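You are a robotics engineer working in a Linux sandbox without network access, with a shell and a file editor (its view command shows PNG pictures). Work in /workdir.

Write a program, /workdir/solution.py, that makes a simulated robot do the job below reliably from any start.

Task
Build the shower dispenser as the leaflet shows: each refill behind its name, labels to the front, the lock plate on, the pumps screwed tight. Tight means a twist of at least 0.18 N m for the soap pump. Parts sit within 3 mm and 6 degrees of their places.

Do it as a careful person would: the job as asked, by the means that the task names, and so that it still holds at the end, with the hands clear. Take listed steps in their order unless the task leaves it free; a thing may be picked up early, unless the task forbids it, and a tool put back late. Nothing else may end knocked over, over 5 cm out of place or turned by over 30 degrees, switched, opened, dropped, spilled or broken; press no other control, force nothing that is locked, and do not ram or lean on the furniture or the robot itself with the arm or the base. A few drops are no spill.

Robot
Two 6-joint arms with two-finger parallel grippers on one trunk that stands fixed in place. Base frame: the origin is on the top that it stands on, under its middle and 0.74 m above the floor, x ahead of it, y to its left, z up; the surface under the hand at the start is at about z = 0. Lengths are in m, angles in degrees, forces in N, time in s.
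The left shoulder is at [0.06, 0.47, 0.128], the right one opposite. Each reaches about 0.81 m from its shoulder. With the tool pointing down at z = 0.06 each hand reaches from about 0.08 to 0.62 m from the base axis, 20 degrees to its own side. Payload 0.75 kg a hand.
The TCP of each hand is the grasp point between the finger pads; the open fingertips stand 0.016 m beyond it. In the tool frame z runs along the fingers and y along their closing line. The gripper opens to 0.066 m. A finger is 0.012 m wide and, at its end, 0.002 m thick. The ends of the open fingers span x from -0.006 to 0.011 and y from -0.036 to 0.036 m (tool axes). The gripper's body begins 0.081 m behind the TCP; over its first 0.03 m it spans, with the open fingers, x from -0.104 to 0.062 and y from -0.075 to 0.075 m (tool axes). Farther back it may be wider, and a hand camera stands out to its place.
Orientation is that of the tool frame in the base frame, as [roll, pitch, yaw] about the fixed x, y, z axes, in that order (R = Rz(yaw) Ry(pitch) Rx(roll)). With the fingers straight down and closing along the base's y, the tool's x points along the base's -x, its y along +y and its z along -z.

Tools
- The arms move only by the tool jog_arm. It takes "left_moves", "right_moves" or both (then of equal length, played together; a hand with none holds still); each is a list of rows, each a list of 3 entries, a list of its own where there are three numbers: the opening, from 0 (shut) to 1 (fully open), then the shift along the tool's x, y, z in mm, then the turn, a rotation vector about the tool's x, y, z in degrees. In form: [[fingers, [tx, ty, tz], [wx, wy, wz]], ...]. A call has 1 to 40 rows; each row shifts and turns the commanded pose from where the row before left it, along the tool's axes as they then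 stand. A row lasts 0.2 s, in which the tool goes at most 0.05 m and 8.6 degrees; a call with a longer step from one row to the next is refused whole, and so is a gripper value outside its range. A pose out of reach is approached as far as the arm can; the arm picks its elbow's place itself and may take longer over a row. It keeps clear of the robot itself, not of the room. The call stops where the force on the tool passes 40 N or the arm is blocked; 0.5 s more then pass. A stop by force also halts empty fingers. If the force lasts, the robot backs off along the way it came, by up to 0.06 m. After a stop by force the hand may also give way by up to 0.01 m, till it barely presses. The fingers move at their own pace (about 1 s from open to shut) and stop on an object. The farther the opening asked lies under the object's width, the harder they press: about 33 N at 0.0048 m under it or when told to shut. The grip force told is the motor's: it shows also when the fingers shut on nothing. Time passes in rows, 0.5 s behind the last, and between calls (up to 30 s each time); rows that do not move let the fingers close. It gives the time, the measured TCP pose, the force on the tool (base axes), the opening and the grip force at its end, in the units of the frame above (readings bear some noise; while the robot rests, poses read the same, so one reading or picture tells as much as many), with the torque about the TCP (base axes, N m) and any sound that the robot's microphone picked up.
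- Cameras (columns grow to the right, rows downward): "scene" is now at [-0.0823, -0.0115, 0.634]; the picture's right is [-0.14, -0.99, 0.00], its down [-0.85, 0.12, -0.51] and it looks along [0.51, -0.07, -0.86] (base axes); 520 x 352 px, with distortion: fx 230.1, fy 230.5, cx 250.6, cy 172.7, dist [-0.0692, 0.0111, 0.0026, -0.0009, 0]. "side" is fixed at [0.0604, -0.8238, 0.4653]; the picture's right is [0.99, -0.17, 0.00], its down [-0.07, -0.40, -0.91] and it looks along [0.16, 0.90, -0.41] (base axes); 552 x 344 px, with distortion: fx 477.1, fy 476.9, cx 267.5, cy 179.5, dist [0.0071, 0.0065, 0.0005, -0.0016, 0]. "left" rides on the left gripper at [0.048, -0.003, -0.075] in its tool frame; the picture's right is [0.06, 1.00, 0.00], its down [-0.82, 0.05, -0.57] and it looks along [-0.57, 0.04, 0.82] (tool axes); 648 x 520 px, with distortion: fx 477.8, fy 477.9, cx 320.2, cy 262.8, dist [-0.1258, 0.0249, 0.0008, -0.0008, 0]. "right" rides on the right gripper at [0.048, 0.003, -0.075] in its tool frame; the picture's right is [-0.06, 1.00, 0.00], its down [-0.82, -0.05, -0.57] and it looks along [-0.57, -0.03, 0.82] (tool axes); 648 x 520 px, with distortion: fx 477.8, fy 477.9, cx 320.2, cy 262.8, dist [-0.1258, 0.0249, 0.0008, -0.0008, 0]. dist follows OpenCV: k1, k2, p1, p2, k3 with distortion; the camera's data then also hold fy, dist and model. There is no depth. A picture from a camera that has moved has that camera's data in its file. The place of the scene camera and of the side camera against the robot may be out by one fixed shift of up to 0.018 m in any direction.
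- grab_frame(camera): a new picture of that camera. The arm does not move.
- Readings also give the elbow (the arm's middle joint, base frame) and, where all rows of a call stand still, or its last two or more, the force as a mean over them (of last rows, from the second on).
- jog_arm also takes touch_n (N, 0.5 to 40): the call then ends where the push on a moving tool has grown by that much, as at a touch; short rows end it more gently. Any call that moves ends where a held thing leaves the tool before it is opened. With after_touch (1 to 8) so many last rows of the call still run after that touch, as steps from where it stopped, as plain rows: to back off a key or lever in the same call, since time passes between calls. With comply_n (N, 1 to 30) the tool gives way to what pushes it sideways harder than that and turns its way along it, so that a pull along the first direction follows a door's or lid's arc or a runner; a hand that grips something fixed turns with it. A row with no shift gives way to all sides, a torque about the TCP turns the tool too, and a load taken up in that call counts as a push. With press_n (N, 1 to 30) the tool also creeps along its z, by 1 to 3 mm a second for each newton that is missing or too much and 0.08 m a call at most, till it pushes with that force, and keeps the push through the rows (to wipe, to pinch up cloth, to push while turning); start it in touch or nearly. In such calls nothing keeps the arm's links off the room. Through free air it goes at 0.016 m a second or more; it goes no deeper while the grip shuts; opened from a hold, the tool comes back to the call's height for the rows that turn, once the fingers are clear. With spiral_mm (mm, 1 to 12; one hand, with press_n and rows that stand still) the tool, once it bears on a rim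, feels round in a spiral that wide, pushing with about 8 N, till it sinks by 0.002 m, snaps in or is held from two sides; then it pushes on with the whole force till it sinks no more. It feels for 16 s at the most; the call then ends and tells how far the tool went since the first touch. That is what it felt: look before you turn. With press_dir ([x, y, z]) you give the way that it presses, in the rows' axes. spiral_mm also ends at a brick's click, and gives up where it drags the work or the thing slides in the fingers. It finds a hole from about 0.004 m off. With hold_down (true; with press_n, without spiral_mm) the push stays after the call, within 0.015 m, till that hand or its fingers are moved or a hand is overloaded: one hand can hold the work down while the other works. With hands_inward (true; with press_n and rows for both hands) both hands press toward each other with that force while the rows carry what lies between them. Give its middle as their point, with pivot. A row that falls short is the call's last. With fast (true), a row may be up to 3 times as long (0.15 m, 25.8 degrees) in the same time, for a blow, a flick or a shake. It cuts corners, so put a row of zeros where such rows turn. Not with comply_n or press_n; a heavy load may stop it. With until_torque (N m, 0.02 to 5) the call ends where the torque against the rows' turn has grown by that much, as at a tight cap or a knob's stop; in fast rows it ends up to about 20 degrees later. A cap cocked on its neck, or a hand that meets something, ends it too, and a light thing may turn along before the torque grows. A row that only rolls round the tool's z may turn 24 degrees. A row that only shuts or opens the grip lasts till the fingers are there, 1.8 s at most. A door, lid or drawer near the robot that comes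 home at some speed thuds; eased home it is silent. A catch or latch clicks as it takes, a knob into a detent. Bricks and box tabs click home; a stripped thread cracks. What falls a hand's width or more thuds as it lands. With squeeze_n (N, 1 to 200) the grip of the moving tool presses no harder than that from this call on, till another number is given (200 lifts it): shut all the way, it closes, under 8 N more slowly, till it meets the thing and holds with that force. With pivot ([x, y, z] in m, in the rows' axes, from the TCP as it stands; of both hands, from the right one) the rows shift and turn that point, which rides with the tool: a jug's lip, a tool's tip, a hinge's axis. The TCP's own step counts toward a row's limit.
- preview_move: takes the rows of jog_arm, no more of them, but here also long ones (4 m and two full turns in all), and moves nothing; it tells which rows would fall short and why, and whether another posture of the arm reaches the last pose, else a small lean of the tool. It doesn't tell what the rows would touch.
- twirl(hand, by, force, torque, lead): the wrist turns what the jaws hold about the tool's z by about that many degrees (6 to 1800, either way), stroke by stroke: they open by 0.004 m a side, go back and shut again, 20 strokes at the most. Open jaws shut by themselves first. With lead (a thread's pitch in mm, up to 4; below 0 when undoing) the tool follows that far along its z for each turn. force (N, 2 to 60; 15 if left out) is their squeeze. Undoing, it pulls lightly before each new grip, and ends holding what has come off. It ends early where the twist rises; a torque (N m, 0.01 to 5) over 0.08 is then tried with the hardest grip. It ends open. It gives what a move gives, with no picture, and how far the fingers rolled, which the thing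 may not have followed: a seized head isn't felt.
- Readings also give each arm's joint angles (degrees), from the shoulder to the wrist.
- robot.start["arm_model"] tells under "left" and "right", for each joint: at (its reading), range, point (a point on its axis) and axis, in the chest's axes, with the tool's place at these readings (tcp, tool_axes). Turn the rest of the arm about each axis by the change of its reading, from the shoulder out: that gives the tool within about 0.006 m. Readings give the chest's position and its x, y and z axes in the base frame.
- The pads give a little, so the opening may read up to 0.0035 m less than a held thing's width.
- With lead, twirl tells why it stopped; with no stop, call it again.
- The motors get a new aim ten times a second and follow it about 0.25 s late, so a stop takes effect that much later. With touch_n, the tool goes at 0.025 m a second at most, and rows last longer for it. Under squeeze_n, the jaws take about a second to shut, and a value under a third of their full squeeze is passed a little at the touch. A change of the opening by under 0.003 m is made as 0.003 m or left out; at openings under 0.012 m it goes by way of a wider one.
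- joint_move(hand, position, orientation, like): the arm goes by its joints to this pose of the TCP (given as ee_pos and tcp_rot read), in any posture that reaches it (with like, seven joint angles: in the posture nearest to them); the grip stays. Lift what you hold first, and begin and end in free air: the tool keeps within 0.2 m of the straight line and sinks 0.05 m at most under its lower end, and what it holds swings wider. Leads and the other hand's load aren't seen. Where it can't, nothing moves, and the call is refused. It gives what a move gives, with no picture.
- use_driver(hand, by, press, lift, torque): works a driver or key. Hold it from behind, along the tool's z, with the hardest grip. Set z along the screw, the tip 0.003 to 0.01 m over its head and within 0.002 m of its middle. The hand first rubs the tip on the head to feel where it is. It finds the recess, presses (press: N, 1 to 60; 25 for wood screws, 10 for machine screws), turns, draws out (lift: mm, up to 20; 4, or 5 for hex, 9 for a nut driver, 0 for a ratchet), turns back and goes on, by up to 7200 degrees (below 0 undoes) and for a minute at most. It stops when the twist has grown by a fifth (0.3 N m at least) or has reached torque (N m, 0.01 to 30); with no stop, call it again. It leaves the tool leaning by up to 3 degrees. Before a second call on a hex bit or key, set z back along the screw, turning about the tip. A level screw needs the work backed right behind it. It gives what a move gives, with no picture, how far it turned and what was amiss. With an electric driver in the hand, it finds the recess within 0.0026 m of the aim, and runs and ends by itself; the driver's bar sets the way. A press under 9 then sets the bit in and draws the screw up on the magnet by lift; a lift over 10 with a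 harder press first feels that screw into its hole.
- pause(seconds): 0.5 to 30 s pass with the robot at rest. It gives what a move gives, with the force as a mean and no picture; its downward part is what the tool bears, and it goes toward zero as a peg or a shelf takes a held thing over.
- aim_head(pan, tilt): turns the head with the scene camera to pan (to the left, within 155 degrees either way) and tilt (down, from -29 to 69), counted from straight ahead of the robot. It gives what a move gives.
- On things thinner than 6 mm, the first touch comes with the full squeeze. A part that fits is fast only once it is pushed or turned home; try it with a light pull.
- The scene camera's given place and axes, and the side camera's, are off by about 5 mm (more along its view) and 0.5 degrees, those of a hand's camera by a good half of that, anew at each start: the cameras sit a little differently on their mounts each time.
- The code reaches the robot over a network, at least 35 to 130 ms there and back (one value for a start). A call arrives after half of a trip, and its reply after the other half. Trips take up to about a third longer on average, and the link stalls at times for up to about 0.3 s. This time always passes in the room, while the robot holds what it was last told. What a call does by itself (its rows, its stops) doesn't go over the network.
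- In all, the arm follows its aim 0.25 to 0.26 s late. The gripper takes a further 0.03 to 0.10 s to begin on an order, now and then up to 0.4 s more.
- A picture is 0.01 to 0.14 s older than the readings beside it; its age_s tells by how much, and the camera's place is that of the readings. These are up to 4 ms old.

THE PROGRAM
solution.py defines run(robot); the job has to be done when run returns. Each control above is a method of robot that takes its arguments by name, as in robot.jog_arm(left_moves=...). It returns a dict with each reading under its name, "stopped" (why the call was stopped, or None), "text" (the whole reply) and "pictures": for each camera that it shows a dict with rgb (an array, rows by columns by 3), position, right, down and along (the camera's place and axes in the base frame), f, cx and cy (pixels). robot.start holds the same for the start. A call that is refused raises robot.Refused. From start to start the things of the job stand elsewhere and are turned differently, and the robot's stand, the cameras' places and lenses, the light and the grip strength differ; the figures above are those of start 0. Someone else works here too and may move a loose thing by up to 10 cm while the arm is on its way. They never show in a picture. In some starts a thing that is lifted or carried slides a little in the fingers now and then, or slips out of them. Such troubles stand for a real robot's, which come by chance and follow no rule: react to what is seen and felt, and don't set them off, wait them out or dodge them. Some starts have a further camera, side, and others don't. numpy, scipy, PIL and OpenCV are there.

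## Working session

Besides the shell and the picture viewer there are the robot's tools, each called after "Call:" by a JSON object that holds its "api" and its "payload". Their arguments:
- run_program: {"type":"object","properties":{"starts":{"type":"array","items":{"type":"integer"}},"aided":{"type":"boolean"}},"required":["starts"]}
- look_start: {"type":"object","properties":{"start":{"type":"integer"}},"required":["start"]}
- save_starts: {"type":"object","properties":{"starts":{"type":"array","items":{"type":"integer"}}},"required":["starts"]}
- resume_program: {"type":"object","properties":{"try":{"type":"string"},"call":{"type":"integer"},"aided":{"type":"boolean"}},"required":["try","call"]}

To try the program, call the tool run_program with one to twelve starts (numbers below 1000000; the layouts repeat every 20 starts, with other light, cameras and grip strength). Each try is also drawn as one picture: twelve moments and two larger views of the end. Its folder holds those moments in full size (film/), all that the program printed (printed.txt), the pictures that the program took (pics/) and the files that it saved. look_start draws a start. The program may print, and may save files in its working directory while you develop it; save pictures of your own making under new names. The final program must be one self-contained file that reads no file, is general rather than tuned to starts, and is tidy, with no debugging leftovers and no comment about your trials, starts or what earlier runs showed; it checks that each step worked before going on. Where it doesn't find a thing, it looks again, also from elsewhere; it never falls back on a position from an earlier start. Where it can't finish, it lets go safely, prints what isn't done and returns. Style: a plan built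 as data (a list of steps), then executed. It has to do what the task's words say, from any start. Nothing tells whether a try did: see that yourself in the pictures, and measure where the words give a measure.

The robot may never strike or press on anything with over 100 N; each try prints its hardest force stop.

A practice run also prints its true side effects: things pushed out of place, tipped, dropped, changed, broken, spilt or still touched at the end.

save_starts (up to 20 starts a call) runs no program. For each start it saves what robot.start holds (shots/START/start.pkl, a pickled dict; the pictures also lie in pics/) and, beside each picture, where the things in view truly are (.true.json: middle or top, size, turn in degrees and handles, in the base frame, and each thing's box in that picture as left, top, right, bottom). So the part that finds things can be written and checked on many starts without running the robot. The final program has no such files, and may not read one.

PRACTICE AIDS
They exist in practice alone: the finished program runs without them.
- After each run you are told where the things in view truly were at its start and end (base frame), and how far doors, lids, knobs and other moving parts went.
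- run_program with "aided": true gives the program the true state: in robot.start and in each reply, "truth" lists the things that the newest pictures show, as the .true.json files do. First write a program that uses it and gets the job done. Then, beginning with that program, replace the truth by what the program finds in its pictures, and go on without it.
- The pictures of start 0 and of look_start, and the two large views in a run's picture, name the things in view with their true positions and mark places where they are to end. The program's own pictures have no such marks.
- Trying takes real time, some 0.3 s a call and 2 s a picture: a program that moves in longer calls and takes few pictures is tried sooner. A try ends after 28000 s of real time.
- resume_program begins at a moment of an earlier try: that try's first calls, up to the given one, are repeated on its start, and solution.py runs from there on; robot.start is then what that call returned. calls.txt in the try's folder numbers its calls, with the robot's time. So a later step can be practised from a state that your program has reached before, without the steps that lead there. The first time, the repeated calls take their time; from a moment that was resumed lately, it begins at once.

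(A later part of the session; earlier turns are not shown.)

```bash
cd /workdir && cat src/f_plan.py src/g_arm.py
```

```text
# ---------------------------------------------------------------- finding grasps and routes

WIDTH = {"bottle": 0.0478, "neck": 0.0208, "plate": 0.0414, "bridge": 0.057, "pump": 0.0308, "tube": 0.006}
FINGERTIP = np.array([0.004, 0, 0.016, 1])
FINGER_END = FINGERTIP[:3] - 0.002 * Z
# Ways to grip a thing: the cost, the point (x, z) of the thing, the point of the fingers, the azimuths, the most tilt.
GRIPS = {
    "bottle": [(0, (0, 0.078), PAD, range(0, 360, 90), 130), (1.5, (0, 0.055), PAD, range(0, 360, 90), 130),
               (4, (0, 0.025), PAD, range(0, 360, 90), 140), (5, (0, 0.111), PAD, range(0, 360, 15), 130)],
    "plate": [(0, (0, 0.003), PAD - 0.005 * Z, (0, 180), 40), (1, (0, 0.006), PAD, (0, 180), 40),
              (1.5, (0, 0.0035), FINGER_END, (0, 180), 40),
              *((4 + 20 * abs(x), (x, 0.0035), FINGER_END, (0, 180), 50) for x in np.linspace(-0.12, 0.12, 6)),
              *((6, (x, 0.0035), FINGER_END, (90, 270), 30) for x in (-0.04, 0.04))],
    "pump": [(0, (0, COLLAR), PAD, range(0, 360, 15), 130),
             *((cost, (0, z), PAD, range(0, 360, 15), 140) for cost, z in ((4, 0.063), (5, 0.038), (6, 0.012)))],
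}
AWKWARD = 4
SPARE = 0.018
WRIST_REACH = 0.592
STROKE_STEP = 7.5


def link_balls(side, q):
    """Balls along the upper arm, round its cranked end and along the forearm."""
    _, axes, (shoulder, _, elbow, wrist, _, _) = chain(side, q)
    corner = shoulder + rot(axes[1] * q[1]) @ (UPPER_ARM[2] * Z)
    centres = np.r_[np.linspace(shoulder, corner, 9)[4:], np.linspace(elbow, wrist, 9)]
    return np.c_[centres, np.full(len(centres), 0.034)]


def moved_balls(T, balls):
    return np.c_[apply(T, balls[:, :3]), balls[:, 3]]


def arm_balls(side, poses, opening, carried=None):
    """For each pose of the tool, balls that fill the arm and what it carries (a thing and its pose in the hand)."""
    hand = np.r_[finger_balls(opening), HAND_BALLS]
    if carried:
        hand = np.r_[hand, moved_balls(carried[1], CARRIED_BALLS[carried[0].kind])]
    return np.array([np.r_[moved_balls(T, hand), link_balls(side, inverse(side, T))] for T in poses])


def clearance(arm, poses, opening, carried=None, ignore=()):
    """For each pose of the tool, the least gap between the arm with what it carries and the room."""
    balls = arm_balls(arm.side, poses, opening, carried)
    points, radii = balls[..., :3], balls[..., 3]
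    gaps = np.minimum(points[..., 2] - radii, 0.08)
    for thing in arm.world.things():
        if thing not in ignore and not thing.rides_on(arm.tool) and not (carried and thing is carried[0]):
            local = apply(inv(thing.pose()), points)
            near = thing.shape.near(local, 0.08)
            if near.any():
                gaps[near] = np.minimum(gaps[near], thing.shape.distance(local[near]) - radii[near])
    return gaps.min(1)


def joint_room(arm, poses, limits=JOINT_RANGE):
    return min(room_in_joints(arm.joints.angles_for(T), limits) for T in poses)


def sweep(side, start, goal, turns=0):
    """Poses from start to goal: the wrist swings round the shoulder, the tool turns about the vertical."""
    ends = []
    for T in (start, goal):
        x, y, z = T[:3, 3] - WRIST_TO_TCP * T[:3, 2] - SHOULDER[side]
        ends.append(np.array([np.arctan2(y, x), np.hypot(x, y), z]))
    yaw = heading(goal[:3, :3] @ start[:3, :3].T)
    lean = rotvec(rot(-Z * yaw) @ goal[:3, :3] @ start[:3, :3].T)
    yaw += 2 * np.pi * turns
    way = ends[1] - ends[0]
    length = np.linalg.norm(way * (max(ends[0][1], ends[1][1]) + 0.1, 1, 1))
    count = int(max(length / 0.025, np.hypot(yaw, 1.5 * np.linalg.norm(lean)) / (7 * DEG))) + 1
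    poses = []
    for share in np.arange(1, count + 1) / count:
        azimuth, out, height = ends[0] + share * way
        R = rot(Z * yaw * share) @ rot(lean * share) @ start[:3, :3]
        wrist = SHOULDER[side] + (out * np.cos(azimuth), out * np.sin(azimuth), height)
        poses.append(pose(wrist + WRIST_TO_TCP * R[:, 2], R))
    return poses


def overhead(side, T, height, swing=0):
    """The pose T brought up to a height, swung round the shoulder and drawn in where it is out of reach."""
    T = raised(T, max(height - T[2, 3], 0))
    wrist = T[:3, 3] - WRIST_TO_TCP * T[:3, 2] - SHOULDER[side]
    out = min(np.hypot(*wrist[:2]), np.sqrt(max(WRIST_REACH ** 2 - wrist[2] ** 2, 0.04)))
    shift = rot(Z * swing) @ unit(wrist * (1, 1, 0)) * out - wrist * (1, 1, 0)
    return pose(shift) @ T


def backed(arm, T, distance=0.05):
    """The tool drawn back along its axis, and leant toward the shoulder where that is out of reach."""
    T = T @ pose(-distance * Z)
    axis = np.cross(Z, unit((SHOULDER[arm.side] - T[:3, 3]) * (1, 1, 0)))
    leans = [about(apply(T, PAD), axis * lean * DEG) @ T for lean in range(0, 9, 2)]
    return next((lean for lean in leans if arm.joints.angles_for(lean)[2] > 31 * DEG), leans[-1])


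def route(arm, start, goal, opening, carried=None, height=0, margins=(0.025, 0.012, 0.004)):
    """Legs of joint angles that lead from start to goal, at least that high and clear of everything, or None."""
    if joint_room(arm, [goal], JOINT_STOPS) < 0:
        return None
    ends, routes = clearance(arm, [start, goal], opening, carried), []
    for swing, rise in itertools.product((0, 0.15, -0.15), (None, 0, 0.04, 0.08, 0.12, 0.17)):
        stops = [start, goal]
        if rise is not None:
            level = max(start[2, 3], goal[2, 3], height) + rise
            stops[1:1] = [overhead(arm.side, start, level), overhead(arm.side, goal, level, swing)]
        elif swing or min(start[2, 3], goal[2, 3]) < height:
            continue
        for turns in (0, 1, -1):
            legs = [sweep(arm.side, a, b, turns * (i == len(stops) // 2 - 1))
                    for i, (a, b) in enumerate(itertools.pairwise(stops))]
            angles = np.array([arm.joints.angles_for(T) for T in sum(legs, [start])])
            if room_in_joints(angles) > -20 * DEG and abs(np.diff(angles, axis=0)).max() < 30 * DEG:
                break
        else:
            continue
        angles = np.clip(angles[1:], *JOINT_STOPS.T)
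        legs = np.split(angles, np.cumsum([len(leg) for leg in legs[:-1]], dtype=int))
        poses = [arm.joints.pose_at(q) for q in angles]
        gaps = clearance(arm, poses, opening, carried)
        eased = [np.linalg.norm([T[:3, 3] - end[:3, 3] for T in poses], axis=1) * 0.2 + gap - 0.002
                 for end, gap in zip((start, goal), ends)]
        margin = np.where(gaps < np.minimum(*eased), gaps, np.inf).min()
        if margin >= margins[0]:
            return legs
        routes.append((margin, (gaps < margins[1]).sum(), legs))
    roomy = [legs for least in margins for margin, _, legs in routes if margin >= least]
    narrow = [legs for _, legs in cheapest(entry[1:] for entry in routes if entry[0] > min(ends) - 0.002)]
    return next(iter(roomy + narrow), None)


def grasp_at(point, azimuth, tilt, pad=PAD):
    """The tool's pose that has the pads on a point, turned about z and tilted about the closing line."""
    return pose(point) @ turned(Z * azimuth * DEG) @ DOWN @ turned(Y * tilt * DEG) @ pose(-pad)


def clears_spout(grasp):
    fingers = np.vstack([finger_balls(WIDTH["pump"] + more) for more in (0, SPARE / 2, SPARE)])
    return (SPOUT.distance(apply(grasp, fingers[:, :3])) - fingers[:, 3]).min() > 0.005


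def width_at(thing, grasp):
    """How wide a thing is where it is gripped; a plate's bridge lies between two of its holes."""
    height = grasp[2, :3] @ PAD + grasp[2, 3]
    part = {"bottle": height > 0.1 and "neck", "plate": abs(grasp[0, 1]) > 0.7 and "bridge",
            "pump": height < 0.072 and "tube"}[thing.kind]
    return WIDTH[part or thing.kind]


@functools.cache
def grasps(kind):
    """The tool's possible poses in a thing's frame, each after its cost; some tilts hide a pump's tube."""
    choices = [(cost + 0.5 * (kind == "pump" and tilt < -20), grasp_at((x, 0, z), azimuth, tilt, pad))
               for cost, (x, z), pad, azimuths, most in GRIPS[kind]
               for azimuth in azimuths for tilt in range(-most, most + 1, 10)
               if cost < AWKWARD or kind == "plate" or abs(tilt) > 30]
    return [(cost, grasp) for cost, grasp in choices if kind != "pump" or clears_spout(grasp)]


def shortfall(value, ample):
    return max(1 - value / ample, 0) ** 2


def holds(choices, thing, T, depth):
    """Those choices (cost, arm, grasp, ...) by which a thing at the pose T can be taken or set down."""
    for cost, arm, grasp, *more in choices:
        P, opening = T @ grasp, width_at(thing, grasp) + SPARE
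        lean, lowest_tip = angle_between(P[:3, 2], -Z), P[2] @ FINGERTIP - abs(P[2, 1]) * opening / 2
        if lean < 65 * DEG and lowest_tip > -0.003 and joint_room(arm, [P]) > 2 * DEG:
            poses = [P, raised(P, depth + HOVER), backed(arm, P, 0.025), backed(arm, P)]
            room = joint_room(arm, poses)
            gap = clearance(arm, poses, opening, ignore=(thing,)).min() if room > 2 * DEG else -1
            if gap > -0.004:
                yield cost + lean ** 2 + shortfall(room, 20 * DEG) + shortfall(gap, 0.008), arm, grasp, *more


def plan_move(arms, thing, places, stops=()):
    """The cost, arm, grasp and place of the best move to one of the places; None if there is none.

    With stops, the move leads to one of them from which a second move gets to one of the places;
    only such a first move may use an awkward grasp.
    """
    choices = [(cost + 0.2 * arm.parked, arm, grasp) for arm in arms for cost, grasp in grasps(thing.kind)]
    handy = [choice for choice in choices if choice[0] < AWKWARD]
    holder = next((arm for arm in arms if thing.parent is arm.tool), None)
    taken = ([(0, holder, inv(thing.local))] if holder
             else cheapest(holds(choices if stops else handy, thing, thing.pose(), thing.place.depth)))

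    def moves_to(goals, among, count=None):
        found = ((cost + place.cost, *how, place) for place in goals
                 for cost, *how in holds(among, thing, place.pose(), place.depth))
        return cheapest(itertools.islice(found, count))

    def passable(arm, grasp, place, source=None):
        start = source.hover() if source else raised(thing.pose(), 0 if holder else thing.place.depth + HOVER)
        return route(arm, start @ grasp, place.hover() @ grasp, width_at(thing, grasp), (thing, inv(grasp)))

    @functools.cache
    def leads_on(stop):
        return stop not in onward or any(passable(*move[1:]) for move in onward[stop][:3])

    moves, onward = [] if stops else moves_to(places, taken), {}
    if stops and taken:
        given = cheapest(move for choice in handy for move in moves_to(places, [choice], 1))
        for stop in stops[:400]:
            if places:
                onward[stop] = moves_to([stop], given, 6)
            for then in onward.get(stop, [(0,)])[:1]:
                moves += [(move[0] + then[0], *move[1:]) for move in moves_to([stop], taken, 8)[:2]]
            if len(moves) >= 30:
                break
    first, again = itertools.tee(move for move in cheapest(moves, 25) if passable(*move[1:]))
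    return next((move for move in first if leads_on(move[3])), None) or next(again, None)


def upright_at(pump):
    """The frame that stands upright under a pump's collar and is turned as the pump is."""
    return pose(apply(pump.pose(), COLLAR * Z) - COLLAR * Z) @ turned(Z * heading(pump.pose()))


def plan_stroke(arms, pump, wanted, slip=0):
    """The arm, the grasp and the degrees of the best clockwise stroke; the fingers may slip by so much."""
    T, count, strokes = upright_at(pump), int(360 / STROKE_STEP), []
    for arm, tilt in itertools.product(arms, range(-40, 41, 10)):
        ring = [grasp_at(COLLAR * Z, -i * STROKE_STEP, tilt) for i in range(count)]
        rooms = np.array([joint_room(arm, [T @ grasp, backed(arm, T @ grasp)]) for grasp in ring])
        fine, gaps = rooms > 3 * DEG, np.zeros(count)
        if not fine.any():
            continue
        poses = [P for grasp in itertools.compress(ring, fine) for P in (T @ grasp, backed(arm, T @ grasp, 0.025))]
        gaps[fine] = clearance(arm, poses, WIDTH["pump"] + SPARE, ignore=(pump,)).reshape(-1, 2).min(1)
        fine &= gaps > 0.002
        clear = np.array([clears_spout(grasp) for grasp in ring])
        for first in np.flatnonzero(fine):
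            if np.roll(clear, -first)[:int(slip / STROKE_STEP) + 1].all():
                steps = min(np.roll(fine, -first).argmin(), int(np.ceil(wanted / STROKE_STEP)) + 1)
                turn = min((steps - 1) * STROKE_STEP, wanted)
                strain = (shortfall(np.roll(rooms, -first)[:steps].min(), 15 * DEG)
                          + shortfall(np.roll(gaps, -first)[:steps].min(), 0.008))
                aside = abs(np.cos(first * STROKE_STEP * DEG + slip * DEG / 2))
                strokes.append((1.5 * abs(tilt) + 30 * (arm.parked + strain + aside) - turn, arm, ring[first], turn))
    return next((stroke[1:] for stroke in cheapest(strokes) if stroke[3] >= min(wanted, 30)), None)


def vantages(arm, point, facing, rng, distances=(0.19, 0.28)):
    """Poses of the tool, after their costs, whose camera looks at a point, from the side it faces if given."""
    for _ in range(500):
        lean = rot(X * rng.normal(0, 15 * DEG)) @ rot(Y * rng.uniform(-45 * DEG, 20 * DEG))
        R = rot(Z * rng.uniform(-np.pi, np.pi)) @ DOWN[:3, :3] @ lean
        sight = R @ rot(-Y * rng.uniform(17, 28 if facing is None else 40) * DEG) @ Z
        if facing is None or dot(sight, facing) < -0.5:
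            T = pose(point - rng.uniform(*distances) * sight - R @ arm.camera.local[:3, 3], R)
            angles = arm.joints.angles_for(T)
            if room_in_joints(angles) > 6 * DEG:
                way = abs(angles - arm.joints.angles).max() / np.pi + arm.parked
                yield way + (angle_between(R[:, 2], -Z) / (60 * DEG)) ** 2 + rng.uniform(0, 0.5), arm, T


# ---------------------------------------------------------------- moving an arm

FULL_OPENING = 0.066
MOST_ROWS, ROW = 40, (42, 7.8)
SLACK = DEG * np.array([0.25, 0.5, 0.38, 0.17, 0.12, 0.27])
LEAST_TURN = DEG * np.array([0.04, 0.08, 0.08, 0.15, 0.12, 0.2])
PARKED = {side: pose((0.33, 0.39 * k, 0.28)) @ turned(Z * -15 * k * DEG) @ DOWN
          for side, k in (("left", 1), ("right", -1))}


class Trouble(Exception):
    """What keeps a step from going on."""


def tool_reading(reply, side):
    roll, pitch, yaw = DEG * np.array(reply[side + "_tcp_rot"])
    return pose(reply[side + "_ee_pos"], rot(Z * yaw) @ rot(Y * pitch) @ rot(X * roll))


class Arm:
    """Moves one arm to true poses, allowing for the sag and the friction of its joints."""

    def __init__(self, robot, world, side):
        self.robot, self.world, self.side = robot, world, side
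        self.mount = inv(tool_reading(robot.start, side)) @ picture_pose(robot.start["pictures"][side])
        self.joints = Joints(world, side)
        self.tool = Frame(world, self.joints, np.eye(4), PLAY)
        self.camera = Frame(world, self.tool, self.mount, spread(3.5, 3.5, 3.5, 0.3, 0.3, 0.3))
        self.grip, self.sag, self.parked, self.other = 1.0, np.zeros(6), False, None
        self.width, self.doubts = 0, 0
        self.note(robot.start)
        self.restart()

    def note(self, reply):
        self.reply = reply
        self.opening = reply[self.side + "_opening"]
        self.joints.angles = inverse(self.side, tool_reading(reply, self.side))
        self.tool.seat(self.joints, np.eye(4), PLAY)

    def restart(self):
        """After a stop, the robot aims at where it stands."""
        self.aim, self.sense = self.joints.angles.copy(), np.zeros(6)

    def pose(self):
        return self.tool.pose()

    def view(self):
        picture = self.robot.grab_frame(camera=self.side)["pictures"][self.side]
        self.joints.angles = inverse(self.side, picture_pose(picture) @ inv(self.mount))
        self.tool.seat(self.joints, np.eye(4), PLAY)
        return View(picture, self.camera)

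    def load(self):
        return next((thing for thing in self.world.things() if thing.parent is self.tool), None)

    def gripping(self):
        """Whether the fingers stand as far apart as the thing that they were shut on is wide."""
        return abs(self.opening - self.width) < min(0.005, 0.75 * self.width)

    def carried(self):
        return self.load() and (self.load(), self.load().local)

    def balls(self):
        return arm_balls(self.side, [self.pose()], self.opening)[0]

    def wrench(self):
        return [np.array(self.reply[self.side + key]) for key in ("_ft_force", "_ft_torque")]

    def steps(self, aims):
        """The tool's shift (mm) and turn (degrees) from each of these joint angles to the next."""
        poses = [forward(self.side, q) for q in aims]
        return np.array([log(inv(a) @ b).reshape(2, 3) / [[MM], [DEG]] for a, b in itertools.pairwise(poses)])

    def jog(self, aims, **options):
        """Aims at these joint angles in turn; only a stop on the torque asked for is no trouble."""
        way = [self.aim]
        for aim in aims:
            splits = (np.linspace(way[-1], aim, count) for count in itertools.count(2))
            way += list(next(split for split in splits if (np.linalg.norm(self.steps(split), axis=2) < ROW).all())[1:])
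        for first in range(0, len(way) - 1, MOST_ROWS):
            part = way[first:first + MOST_ROWS + 1]
            rows = [[self.grip, *step] for step in self.steps(part).round(6).tolist()]
            try:
                self.note(self.robot.jog_arm(**{self.side + "_moves": rows}, **options))
            except self.robot.Refused as refusal:
                raise Trouble(refusal) from None
            self.aim, load = part[-1], self.load()
            stop = self.reply["stopped"] or ("out of reach" in self.reply["text"] and "the arm fell short")
            if stop:
                self.restart()
            if load and self.grip == 0 and not self.gripping():
                load.lose()
                raise Trouble(f"the {load.name} slipped out of the fingers")
            if stop and "torque" not in stop:
                raise Trouble(stop)
            if stop:
                break

    def aims_for(self, waypoints):
        """The joint angles to aim at so as to pass through these readings."""
        last, aims = self.joints.angles, [self.aim]
        for q in waypoints:
            moving = abs(q - last) > LEAST_TURN
            self.sense = np.where(moving, np.sign(q - last), self.sense)
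            last = np.where(moving, q, last)
            aims.append(np.where(moving, q + self.sag + self.sense * SLACK, aims[-1]))
        return aims[1:]

    def follow(self, waypoints, free=True, **options):
        """Goes through joint readings. In free air it learns the sag from where it ends."""
        ways, aims = abs(np.array(waypoints) - self.joints.angles), self.aims_for(waypoints)
        self.jog(aims + aims[-1:], **options)
        if free:
            gain = (ways > LEAST_TURN).any(0) * (0.9 if ways[-1].max() > 10 * DEG else 0.6)
            self.sag += gain * (self.aim - self.joints.angles - self.sense * SLACK - self.sag)

    def go(self, poses, **options):
        self.follow([self.joints.angles_for(T) for T in poses], **options)

    def straight(self, goal, step=0.012, **options):
        start = self.joints.pose()
        way = log(inv(start) @ goal)
        count = int(max(np.linalg.norm(way[:3]) / step, np.linalg.norm(way[3:]) / (5 * DEG))) + 1
        self.go([start @ exp(way * (i + 1) / count) for i in range(count)], **options)

    def miss(self, goal, point):
        """How far a point of the tool is from where it would be at the goal."""
        return apply(goal, point) - apply(self.joints.pose(), point)

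    def settle(self, goal, point=PAD, tolerance=1.2 * MM, tries=6):
        """Brings a point of the tool to its place; the wrist is left alone while it is nearly right."""
        for _ in range(tries):
            q = self.joints.angles_for(goal)
            calm = (abs(q - self.joints.angles) < 0.6 * DEG) & (np.arange(6) > 2)
            if calm[3:].all() and np.linalg.norm(self.miss(goal, point) * (1, 1, 0.5)) < tolerance:
                break
            q[calm] = self.joints.angles[calm]
            T, axes, points = chain(self.side, q + self.joints.offsets)
            lever = np.cross(axes, apply(T, point) - points)[:3].T
            error = apply(inv(self.joints.footing()) @ goal, point) - apply(T, point)
            q[:3] += np.linalg.solve(lever.T @ lever + 1e-4 * np.eye(3), lever.T @ error)
            self.follow([q])

        grip = float(np.clip(opening / FULL_OPENING, 0, 1))
        if grip != self.grip:
            self.grip = grip
            self.jog([self.aim] * 2)

    def open_wide(self):
        self.set_grip(FULL_OPENING)

    def way_to(self, goal, height=0):
        return route(self, self.pose(), goal, self.opening, self.carried(), height)

    def travel(self, goal, height=0):
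        """Goes to a pose round all that is in the way, once the other arm has made room."""
        legs = self.way_to(goal, height)
        if legs is None:
            raise Trouble("no clear way was found")
        if goal is not PARKED[self.side]:
            self.other.park()
        self.parked = goal is PARKED[self.side]
        for leg in legs:
            if abs(leg - self.joints.angles).max() > DEG or leg is legs[-1]:
                self.follow(leg)

    def park(self):
        if not self.parked:
            self.travel(PARKED[self.side], height=0.24)
```

```bash
cd /workdir && cat src/h_eyes.py src/e_room.py
```

```text
# ---------------------------------------------------------------- looking

HEAD_AIMS = ((0, 62), (30, 60), (-30, 60))
OVERVIEWS = ((0.28, 0.25), (0.14, 0.14), (0.36, 0.06), (0.36, -0.06), (0.14, -0.14), (0.28, -0.3))
PLAIN, SURE, MATCHED, MISSING = 0.75, 0.62, 0.47, 0.35
IN_GRIP = {"bottle": spread(2, 0.4, 2, 0.4, 2.5, 0.35), "plate": spread(2, 0.4, 2, 2.5, 2.5, 1),
           "pump": spread(2, 0.5, 2, 2.5, 2.5, 2.5)}


def play_of(thing):
    """How far a thing may have shifted unseen."""
    if thing.held():
        return 3 * IN_GRIP[thing.kind]
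    if thing.kind == "pump":
        return spread(3, 3, 4, 4, 4, 30)
    if thing.parent:
        return spread(0.7, 0.7, 4, 1.5, 1.5, 1.5)
    return spread(5, 5, 0, 0, 0, 4) if thing.kind in ("holder", "stand") else spread(5, 5, 3, 3, 3, 5)


class Eyes:
    """Finds the things, keeps their poses true and reads their labels."""

    def __init__(self, robot, room, arms):
        self.robot, self.room, self.arms = robot, room, arms
        self.head = Frame(room, None, np.eye(4), PLAY)
        self.rng = np.random.default_rng(0)
        self.signs = {0: {}, np.pi: {}}
        self.begin_anew()

    def refit(self, view, thing, fit):
        """A clearly better fit, if the thing, what it stands in or the camera may have shifted; else the old one."""
        before = self.room.covariance.copy()
        thing.loosen(play_of(thing))
        if thing.parent and not thing.held():
            thing.root().loosen(play_of(thing.root()))
        (view.camera.parent or view.camera).loosen(4 * PLAY)
        wide = self.room.fit(view, thing, guesses=thing.slides() if thing.held() else ())
        least = max(fit["score"] + (0.04 if thing.held() else 0.1), MATCHED)
        if wide and wide["score"] > least and wide["count"] > 0.8 * fit["count"]:
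            return wide
        self.room.covariance = before
        return fit

    def fit_in_turn(self, view, things, doubted):
        fits = {}
        for thing in things:
            fit = self.room.fit(view, thing)
            astray = fit and not thing.parent and fit["score"] < MATCHED and view.share(thing.shape, fit) > 0.6
            if astray or (fit and thing in doubted):
                fit = self.refit(view, thing, fit)
            if fit:
                fits[thing] = fit
                if fit["score"] > MATCHED:
                    self.room.learn(thing, view.camera, fit)
        return fits

    def track(self, view, doubted=()):
        """Corrects the poses by a picture, and gives the score of each thing that should show in it.

        While the camera's place is vague, a thing may be taken for its neighbour; so each is tried first.
        """
        room = self.room
        sizes = {thing: len(view.outline(thing.shape, room.relation(thing, view.camera)[0],
                                         room.screens(view, thing))["points"])
                 for thing in room.parts if thing.place and thing is not room.leaflet}
        things = sorted((thing for thing in sizes if sizes[thing] >= 30), key=sizes.get, reverse=True)
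        vague = things and np.trace(room.doubt(things[0], view.camera)[:3, :3]) > 0.015 ** 2
        before, outcomes = room.state(), []
        for first in range(len(things) if vague else 1):
            room.restore(before)
            fits = self.fit_in_turn(view, things[first:] + things[:first], doubted)
            outcomes.append((sum((MATCHED - fit["score"]) * fit["count"] for fit in fits.values()), fits, room.state()))
        _, fits, after = cheapest(outcomes)[0]
        room.restore(after)
        return {thing: fit["score"] for thing, fit in fits.items()}

    def read(self, view, thing):
        """Notes what shows of a bottle's label or of the holder's names."""
        T, others = self.room.relation(thing, view.camera)[0], self.room.screens(view, thing)
        if thing.kind == "holder":
            for turn, x in itertools.product(self.signs, POCKETS):
                light = view.patch(T @ pose(x * MM * X) @ turned(Z * turn), SIGN, others)
                if light is not None:
                    self.signs[turn][x] = refill_of_hue(hue_of(light))
        if thing.kind == "bottle" and np.linalg.norm(T[:3, 3]) < 0.38:
            for face in range(4):
                light = view.patch(T @ turned(Z * face * np.pi / 2), LABEL, others)
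                if light is not None:
                    white = refill_of_hue(hue_of(light)) == "conditioner"
                    ink = ink_in(light) if thing.name == "conditioner" else float(white)
                    self.room.ink[thing].setdefault(face, []).append(ink)

    def hand_view(self, arm):
        self.room.redraw_holder()
        view = arm.view()
        view.cover_fingers(arm.opening)
        view.cover_balls(arm.other.balls())
        return view

    def scene_view(self, aim=HEAD_AIMS[0]):
        self.room.redraw_holder()
        if aim != self.aim:
            self.robot.aim_head(pan=aim[0], tilt=aim[1])
        picture = self.robot.grab_frame(camera="scene")["pictures"]["scene"]
        if aim != self.aim:
            self.head.seat(None, picture_pose(picture), spread(11, 11, 12, 0.5, 0.5, 0.5))
        view = View(picture, self.head)
        for arm in self.arms:
            view.cover_balls(arm.balls())
        if aim != self.aim:
            self.track(view)
        self.aim = aim
        return view

    def see_fingers(self, arm):
        """Finds where a hand's camera sits from the look of the open fingers."""
        fit = arm.view().fit(finger_shape(arm.opening), self.room.relation(arm.tool, arm.camera)[0],
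                             self.room.doubt(arm.tool, arm.camera))
        if fit and fit["score"] > MATCHED:
            self.room.learn(arm.tool, arm.camera, fit)
            self.mounted.add(arm)

    def look(self, arm, *subjects):
        """Looks with a hand's camera, and makes sure that the subjects are where they should be."""
        view = self.hand_view(arm)
        scores = self.track(view, subjects)
        for thing in scores:
            if scores[thing] > MATCHED:
                self.read(view, thing)
        for thing in subjects:
            if thing in scores and max(scores[other] for other in scores if other.rides_on(thing)) < MISSING:
                if thing.held():
                    arm.doubts += 1
                    thing.loosen(8 * IN_GRIP[thing.kind])
                else:
                    thing.lose()
                raise Trouble(f"the {thing.name} is not where it was")
        return scores

    def glance(self):
        """Makes sure by the head's camera that nothing on the table has been moved."""
        view, room = self.scene_view(), self.room
        for thing in room.parts:
            if thing.place and thing.parent is None:
                fit = room.fit(view, thing, spread(3, 3, 1, 0.5, 0.5, 1))
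                if fit and fit["score"] < SURE and view.share(thing.shape, fit) > 0.5:
                    merit, _, best = self.detect(view, thing)
                    better = merit > MATCHED and best["score"] > fit["score"] + 0.15
                    if better and apart(view.camera.pose() @ best["pose"], thing.pose())[0] < 0.01:
                        thing.loosen(play_of(thing))
                    elif better or fit["score"] < MISSING:
                        thing.lose()
                        raise Trouble(f"the {thing.name} has been moved")

    def go_and_see(self, arms, points, facing=None, **options):
        """Takes a hand to a vantage from which all the points show."""
        things = [(thing.shape, inv(thing.pose())) for thing in self.room.things()] if len(points) > 1 else []
        choices = [choice for arm in arms if not arm.load()
                   for choice in vantages(arm, np.mean(points, 0), facing, self.rng, **options)]
        for _, arm, T in cheapest(choices):
            eye = apply(T, arm.camera.local[:3, 3])
            if (not any(shape.hides(apply(back, points), apply(back, eye)).any() for shape, back in things)
                    and clearance(arm, [T], FULL_OPENING)[0] > 0.03 and arm.way_to(T)):
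                arm.open_wide()
                arm.travel(T)
                return arm
        return None

    def inspect(self, arm, thing):
        """Looks at a thing from close by."""
        if not self.go_and_see([arm], [thing.middle()]):
            raise Trouble(f"the {thing.name} can't be looked at")
        if self.look(arm, thing).get(thing, 0) > MATCHED:
            self.close_looks[arm].append(thing)

    def inspect_field(self, thing, T, field):
        """Looks at a field that faces -y in the frame T of a thing; False if there is no vantage."""
        T = thing.pose() @ T
        corners = [(x * field["half"][0], -field["out"] - 3, field["height"] + z * field["half"][1])
                   for x, z in itertools.product((-1.4, 0, 1.4), (-1.2, 1.2))]
        arm = self.go_and_see(self.arms, apply(T, MM * np.array(corners)), -T[:3, 1])
        if arm:
            self.look(arm, thing)
        return arm is not None

    def peek(self, arm, base):
        """Looks at the holder or the stand from a little aside, past the thing in the hand."""
        view, room = self.hand_view(arm), self.room

        def edges_seen(shift):
            T = pose(-shift) @ base.pose()
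            return len(view.outline(base.shape, inv(view.camera.pose()) @ T, room.screens(view, base, T))["points"])

        shifts = self.rng.uniform((-0.08, -0.08, 0), (0.08, 0.08, 0.05), (40, 3))
        for shift in sorted(shifts, key=edges_seen, reverse=True):
            T = pose(shift) @ arm.pose()
            if (joint_room(arm, [T]) > 4 * DEG and clearance(arm, [T], arm.opening, arm.carried())[0] > 0.01
                    and arm.way_to(T)):
                arm.travel(T)
                self.look(arm, base)
                return

    def match(self, view, thing, place):
        """The merit of a place for a thing, the place and the fit there."""
        T = place.pose()
        shape = thing.shape if place.parent is self.room.holder else SOUGHT.get(thing.name, thing.shape)
        doubt = level_doubt(T, np.hypot(place.sigma, spread(5, 5, 6, 1.5, 1.5, 4)))
        fit = view.fit(shape, inv(view.camera.pose()) @ T, doubt, self.room.screens(view, thing, T))
        if not fit or (thing.kind == "bottle" and refill_of_hue(hue_of(view.inside(fit["edges"]))) != thing.name):
            return 0, place, fit
        return fit["score"] * min(view.share(shape, fit) / 0.7, 1) ** 0.5, place, fit

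    def detect(self, view, thing, closely=False):
        """The best match for a thing at rest anywhere in the picture; closely, also askew on other things."""
        room, shape = self.room, SOUGHT.get(thing.name, thing.shape)
        others = [other for other in room.things() if other.kind != "wall" and not other.rides_on(thing)]
        matches = [(0, None, None)] + [self.match(view, thing, place) for place in room.sockets(thing)]
        for attitudes, step, sigma in RESTS[thing.kind]:
            if closely or max(match[0] for match in matches) < SURE:
                poses = view.without(others).scan(shape, attitudes, step)
                poses = (T for T in poses if thing is room.leaflet or room.gap(thing, T) > -0.012)
                for T in itertools.islice(poses, 12):
                    if thing.kind in ("holder", "stand") and dot(T[:3, 0], thing.pose()[:3, 0]) < 0:
                        T = T @ turned(Z * np.pi)
                    matches.append(self.match(view, thing, Place(None, T, sigma)))
        if closely and max(match[0] for match in matches) < PLAIN:
            tiles = thing.middle()[:2] + TILE * np.array(list(itertools.product((-0.5, 0.5), repeat=2)))
            poses = view.scan(shape, tumbled(thing, self.rng), 0.007, tiles, Ground(others))
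            askew = [self.match(view, thing, Place(None, T, ASKEW, 0.05)) for T in itertools.islice(poses, 40)]
            matches += [(merit - 0.05, place, fit) for merit, place, fit in askew
                        if fit and room.gap(thing, view.camera.pose() @ fit["pose"]) > -0.025]
        return max(matches, key=lambda match: match[0])

    def find(self, view, thing, least, closely=False):
        merit, place, fit = self.detect(view, thing, closely)
        if merit > least:
            thing.put(place)
            if place.parent is None:
                thing.loosen(spread(30, 30, 0, 0, 0, 15))
            self.room.learn(thing, view.camera, fit)
            thing.loosen(place.sigma / 2)
            self.room.note_found(thing)
            self.read(view, thing)
        return merit > least

    def overview(self, arms, point):
        arm = self.go_and_see(arms, [point], distances=(0.28, 0.36))
        if arm:
            view = self.hand_view(arm)
            self.track(view)
            return view
        return None

    def search_round(self, thing):
        """Looks closely round the place where a stray thing was seen last, or seems to be."""
        place, T = thing.place, thing.pose()
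        for least in (SURE, SURE, MATCHED + 0.05, MATCHED + 0.05):
            thing.lose()
            view = self.overview(self.arms, np.r_[thing.middle()[:2], 0.05])
            if view and self.find(view, thing, least, closely=True):
                return
        if place:
            thing.put(Place(None, T, ASKEW, place.depth))

    def search(self, views, least):
        """Looks through one view after another till nothing is lost."""
        for view in filter(None, views):
            absent = set()
            for thing in self.lost():
                if thing.name not in absent and not self.find(view, thing, least):
                    absent.add(thing.name)
            if not self.lost():
                return

    def lost(self):
        return [thing for thing in self.room.parts if not thing.place and thing not in self.unfound]

    def locate(self):
        """Finds whatever isn't located: with the head, then with the hands' cameras."""
        if not self.lost():
            return
        for arm in self.arms:
            arm.park()
        self.search(map(self.scene_view, HEAD_AIMS), SURE)
        for thing in self.room.parts:
            if thing.strayed:
                self.search_round(thing)
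            thing.strayed = False
        if self.lost():
            self.search((self.overview([self.arms[y < 0]], (x, y, 0.03)) for x, y in OVERVIEWS), MATCHED + 0.05)
        self.unfound.update(self.lost())

    def begin_anew(self):
        """Forgets what it has made out of the cameras and the arms, and where things stand on the table."""
        for frame in self.room.frames:
            frame.reset()
        self.aim, self.unfound, self.mounted = None, set(), set()
        self.close_looks = {arm: [] for arm in self.arms}
# ---------------------------------------------------------------- the things of the job and their places

ON_TABLE = spread(3, 3, 0.2, 0.1, 0.1, 2)
ON_REST = spread(3, 3, 2, 2, 2, 2)
ASKEW = spread(5, 5, 8, 8, 8, 8)
LYING = turned(X * np.pi / 2)
COLLAR = 0.087
REST_HEIGHT = 0.016
LOOSE_PUMP = 0.038
INKED = 0.12


def spun(T, turn, step):
    """A pose turned about the vertical, step by step, through that many degrees."""
    return [turned(Z * angle * DEG) @ T for angle in range(0, turn, step)]


def tumbled(thing, rng):
    """Attitudes, at random, in which a fallen thing may lean on others."""
    count, most = {"bottle": (900, 120), "plate": (1800, 55), "pump": (1500, 130)}[thing.kind]
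    return [turned(Z * yaw) @ turned(X * tilt) @ turned(Z * roll) @ pose(-thing.shape.centre())
            for yaw, tilt, roll in DEG * rng.uniform(0, (360, most, 360), (count, 3))]


LAID = {"bottle": [pose(0.0239 * Z) @ LYING @ T for T in spun(pose(-0.05 * Z), 360, 90)],
        "plate": [np.eye(4)],
        "pump": [pose(0.0154 * Z) @ LYING @ turned(Z * roll * DEG) @ pose(-COLLAR * Z) for roll in (-67, 67)]}
# The ways in which a thing lies on the table: its attitudes, the grid step to try them at, and their doubt.
RESTS = {
    "leaflet": [(spun(turned(Z * -135 * DEG) @ turned(X * -30 * DEG), 90, 4), 0.012, spread(3, 3, 2, 1, 1, 2))],
    "holder": [(spun(np.eye(4), 180, 5), 0.01, ON_TABLE)],
    "stand": [(spun(np.eye(4), 180, 9), 0.01, ON_TABLE)],
    "bottle": [(spun(np.eye(4), 90, 18), 0.008, ON_TABLE),
               (spun(LAID["bottle"][0], 360, 12), 0.008, spread(3, 3, 2, 2, 2, 3))],
    "plate": [(spun(pose(height * Z), 180, 5), 0.008, ON_REST) for height in (REST_HEIGHT, 0)],
    "pump": [(spun(T, 360, 12), 0.006, spread(3, 3, 3, 6, 6, 6)) for T in LAID["pump"]],
}
SOUGHT = {"lock plate": plate_shape(CREAM), "pump": pump_shape(DARK),
          **{name: bottle_shape(refill["tint"]) for name, refill in REFILLS.items()}}


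class Ground:
    """The heights of the table and of the things on it."""
    CELL, CORNER = 0.003, np.array([-0.3, -0.75])

    def __init__(self, things):
        self.heights = np.zeros((500, 400), np.float32)
        solids = [corners for thing in things for corners in apply(thing.pose(), thing.shape.corners())]
        for corners in sorted(solids, key=lambda corners: corners[:, 2].max()):
            cv2.fillConvexPoly(self.heights, cv2.convexHull(self.cells(corners)), corners[:, 2].max())
        self.heights = cv2.erode(self.heights, np.ones((3, 3)))

    def cells(self, points):
        return np.clip((points[..., :2] - self.CORNER) / self.CELL, 0, (399, 499)).astype(np.int32)

    def lift(self, points):
        """How far each row of points has to rise to rest on the ground."""
        cells = self.cells(points)
        return (self.heights[cells[..., 1], cells[..., 0]] - points[..., 2]).max(-1)


class Room(World):
    """All things, and the places that they can take."""

    def __init__(self):
        super().__init__()
        for kind, table in (("fixture", FIXTURES), ("wall", WALLS)):
            for name, (position, shape) in table.items():
                Thing(self, name, kind, shape).put(Place(None, pose(position), EXACT))
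        self.leaflet = Thing(self, "leaflet", "leaflet", leaflet_shape())
        self.holder = Thing(self, "holder", "holder", holder_shape())
        self.stand = Thing(self, "pump stand", "stand", stand_shape())
        self.bottles = [Thing(self, name, "bottle", bottle_shape()) for name in REFILLS]
        self.plate = Thing(self, "lock plate", "plate", plate_shape())
        self.pumps = [Thing(self, "pump", "pump", pump_shape()) for _ in REFILLS]
        self.plate_rest = Thing(self, "plate rest", "fixture", PLATE_REST)
        self.parts = [self.leaflet, self.holder, self.stand, *self.bottles, self.plate, *self.pumps]
        self.front = None
        self.pocket_of = {}
        self.ink = {bottle: {} for bottle in self.bottles}

    def note_found(self, thing):
        """A bottle that is found anew may show any face."""
        if thing.kind == "bottle":
            self.ink[thing] = {}
        self.note_rest()

    def note_rest(self):
        """A plate that lies level a little above the table lies on its rest."""
        T = self.plate.pose()
        if self.plate.place and self.plate.place.parent is None and T[2, 2] > 0.998 and 0.008 < T[2, 3] < 0.025:
            self.plate_rest.put(Place(None, pose((*T[:2, 3], REST_HEIGHT)) @ turned(Z * heading(T)), EXACT))

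    def redraw_holder(self):
        """Fits the holder's shape to what is known of its front and to what stands in it."""
        filled = [PITCH * round(bottle.local[0, 3] / MM / PITCH) for bottle in self.bottles
                  if bottle.parent is self.holder]
        self.holder.shape = holder_shape([] if self.front is None else [-np.cos(self.front)], filled)

    def label_turn(self, bottle):
        """The turn from a bottle's -y face to the one with its label; None while that isn't known."""
        ink = {face: np.median(readings) for face, readings in self.ink[bottle].items()}
        inked = [face for face in ink if ink[face] > INKED]
        unread = [face for face in range(4) if face not in ink]
        if inked or len(unread) == 1:
            return np.pi / 2 * (max(inked, key=ink.get) if inked else unread[0])
        return None

    def pocket(self, x, turn):
        return Place(self.holder, pose(MM * np.array([x, 0, POCKET_FLOOR])) @ turned(Z * turn),
                     spread(1, 1, 2, 1, 1, 1.5), 0.026)

    def own_pocket(self, bottle):
        return self.pocket(self.pocket_of[bottle.name], self.front - self.label_turn(bottle))

    def plate_seat(self, turn):
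        return Place(self.holder, pose(POST_SHOULDER * MM * Z) @ turned(Z * turn), spread(1, 1, 3, 1, 1, 1), 0.024)

    def neck(self, bottle, turn, cost=0):
        """The place of a loose pump on a bottle, its spout turned that far from the front."""
        turn += self.front - heading(bottle.local)
        return Place(bottle, pose(LOOSE_PUMP * Z) @ turned(Z * turn), spread(1, 1, 3, 1.5, 1.5, 5), 0.081, cost)

    def stand_holes(self, pump):
        """The free holes of the stand, each with several ways for the spout to point."""
        taken = [other.local[1, 3] for other in self.pumps if other is not pump and other.parent is self.stand]
        return [Place(self.stand, pose((0, y * MM, 0.012)) @ turned(Z * turn * DEG), spread(2, 2, 1, 2, 2, 12), 0.062)
                for y in STAND_HOLES if all(abs(y * MM - other) > 0.03 for other in taken)
                for turn in range(0, 360, 30)]

    def pump_on(self, bottle):
        return next((pump for pump in self.pumps if pump.parent is bottle), None)

    def pinned(self, thing):
        """Whether a part that was put on later keeps a thing in the holder."""
        over = {"bottle": self.plate.parent is self.holder, "plate": any(map(self.pump_on, self.bottles))}
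        return thing.parent is self.holder and over[thing.kind]

    def sockets(self, thing):
        """The places on other things in which a thing may be found."""
        places = []
        if thing.kind == "pump" and self.stand.place:
            places += self.stand_holes(thing)
        if self.front is not None and self.holder.place:
            if thing.kind == "pump":
                places += [self.neck(bottle, turn * DEG) for bottle in self.bottles for turn in range(0, 360, 20)
                           if bottle.parent is self.holder and self.pump_on(bottle) in (None, thing)]
            if thing.kind == "bottle":
                places += [self.pocket(x, 0) for x in POCKETS]
            if thing.kind == "plate":
                places += [self.plate_seat(0)]
        return places

    def gap(self, thing, T):
        """How far a thing's edges, at the pose T, are from all else."""
        points = apply(T, thing.shape.table[::3, :3])
        return min(other.shape.distance(apply(inv(other.pose()), points)).min()
                   for other in self.things() if not other.rides_on(thing))

    def spots(self, thing, attitude=np.eye(4)):
        """Free places on the table for a thing in this attitude, the near and roomy ones first."""
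        places = []
        for x, y in itertools.product(np.arange(0.08, 0.45, 0.04), np.arange(-0.32, 0.37, 0.04)):
            for T in pose((x, y, 0)) @ spun(attitude, 360, 45):
                gap = self.gap(thing, T)
                if gap > 0.02:
                    cost = 2 * apart(T, thing.pose())[0] + 1.5 * max(1 - gap / 0.08, 0)
                    places.append(Place(None, T, spread(3, 3, 1, 1, 1, 3), 0, cost))
        return sorted(places, key=lambda place: place.cost)

    def stops(self, thing):
        """Places at which a thing can be set down upright to be taken anew."""
        if thing.kind == "pump":
            return self.stand_holes(thing)
        rest = thing is self.plate and self.plate_rest.place
        return [Place(None, rest.local @ turned(Z * turn), ON_REST) for turn in (0, np.pi) if rest] + self.spots(thing)

    def beds(self, thing):
        """Places at which a thing can be laid down, on the side that is lowest now."""
        return self.spots(thing, max(LAID[thing.kind], key=lambda T: dot(T[2, :3], thing.pose()[2, :3])))
```

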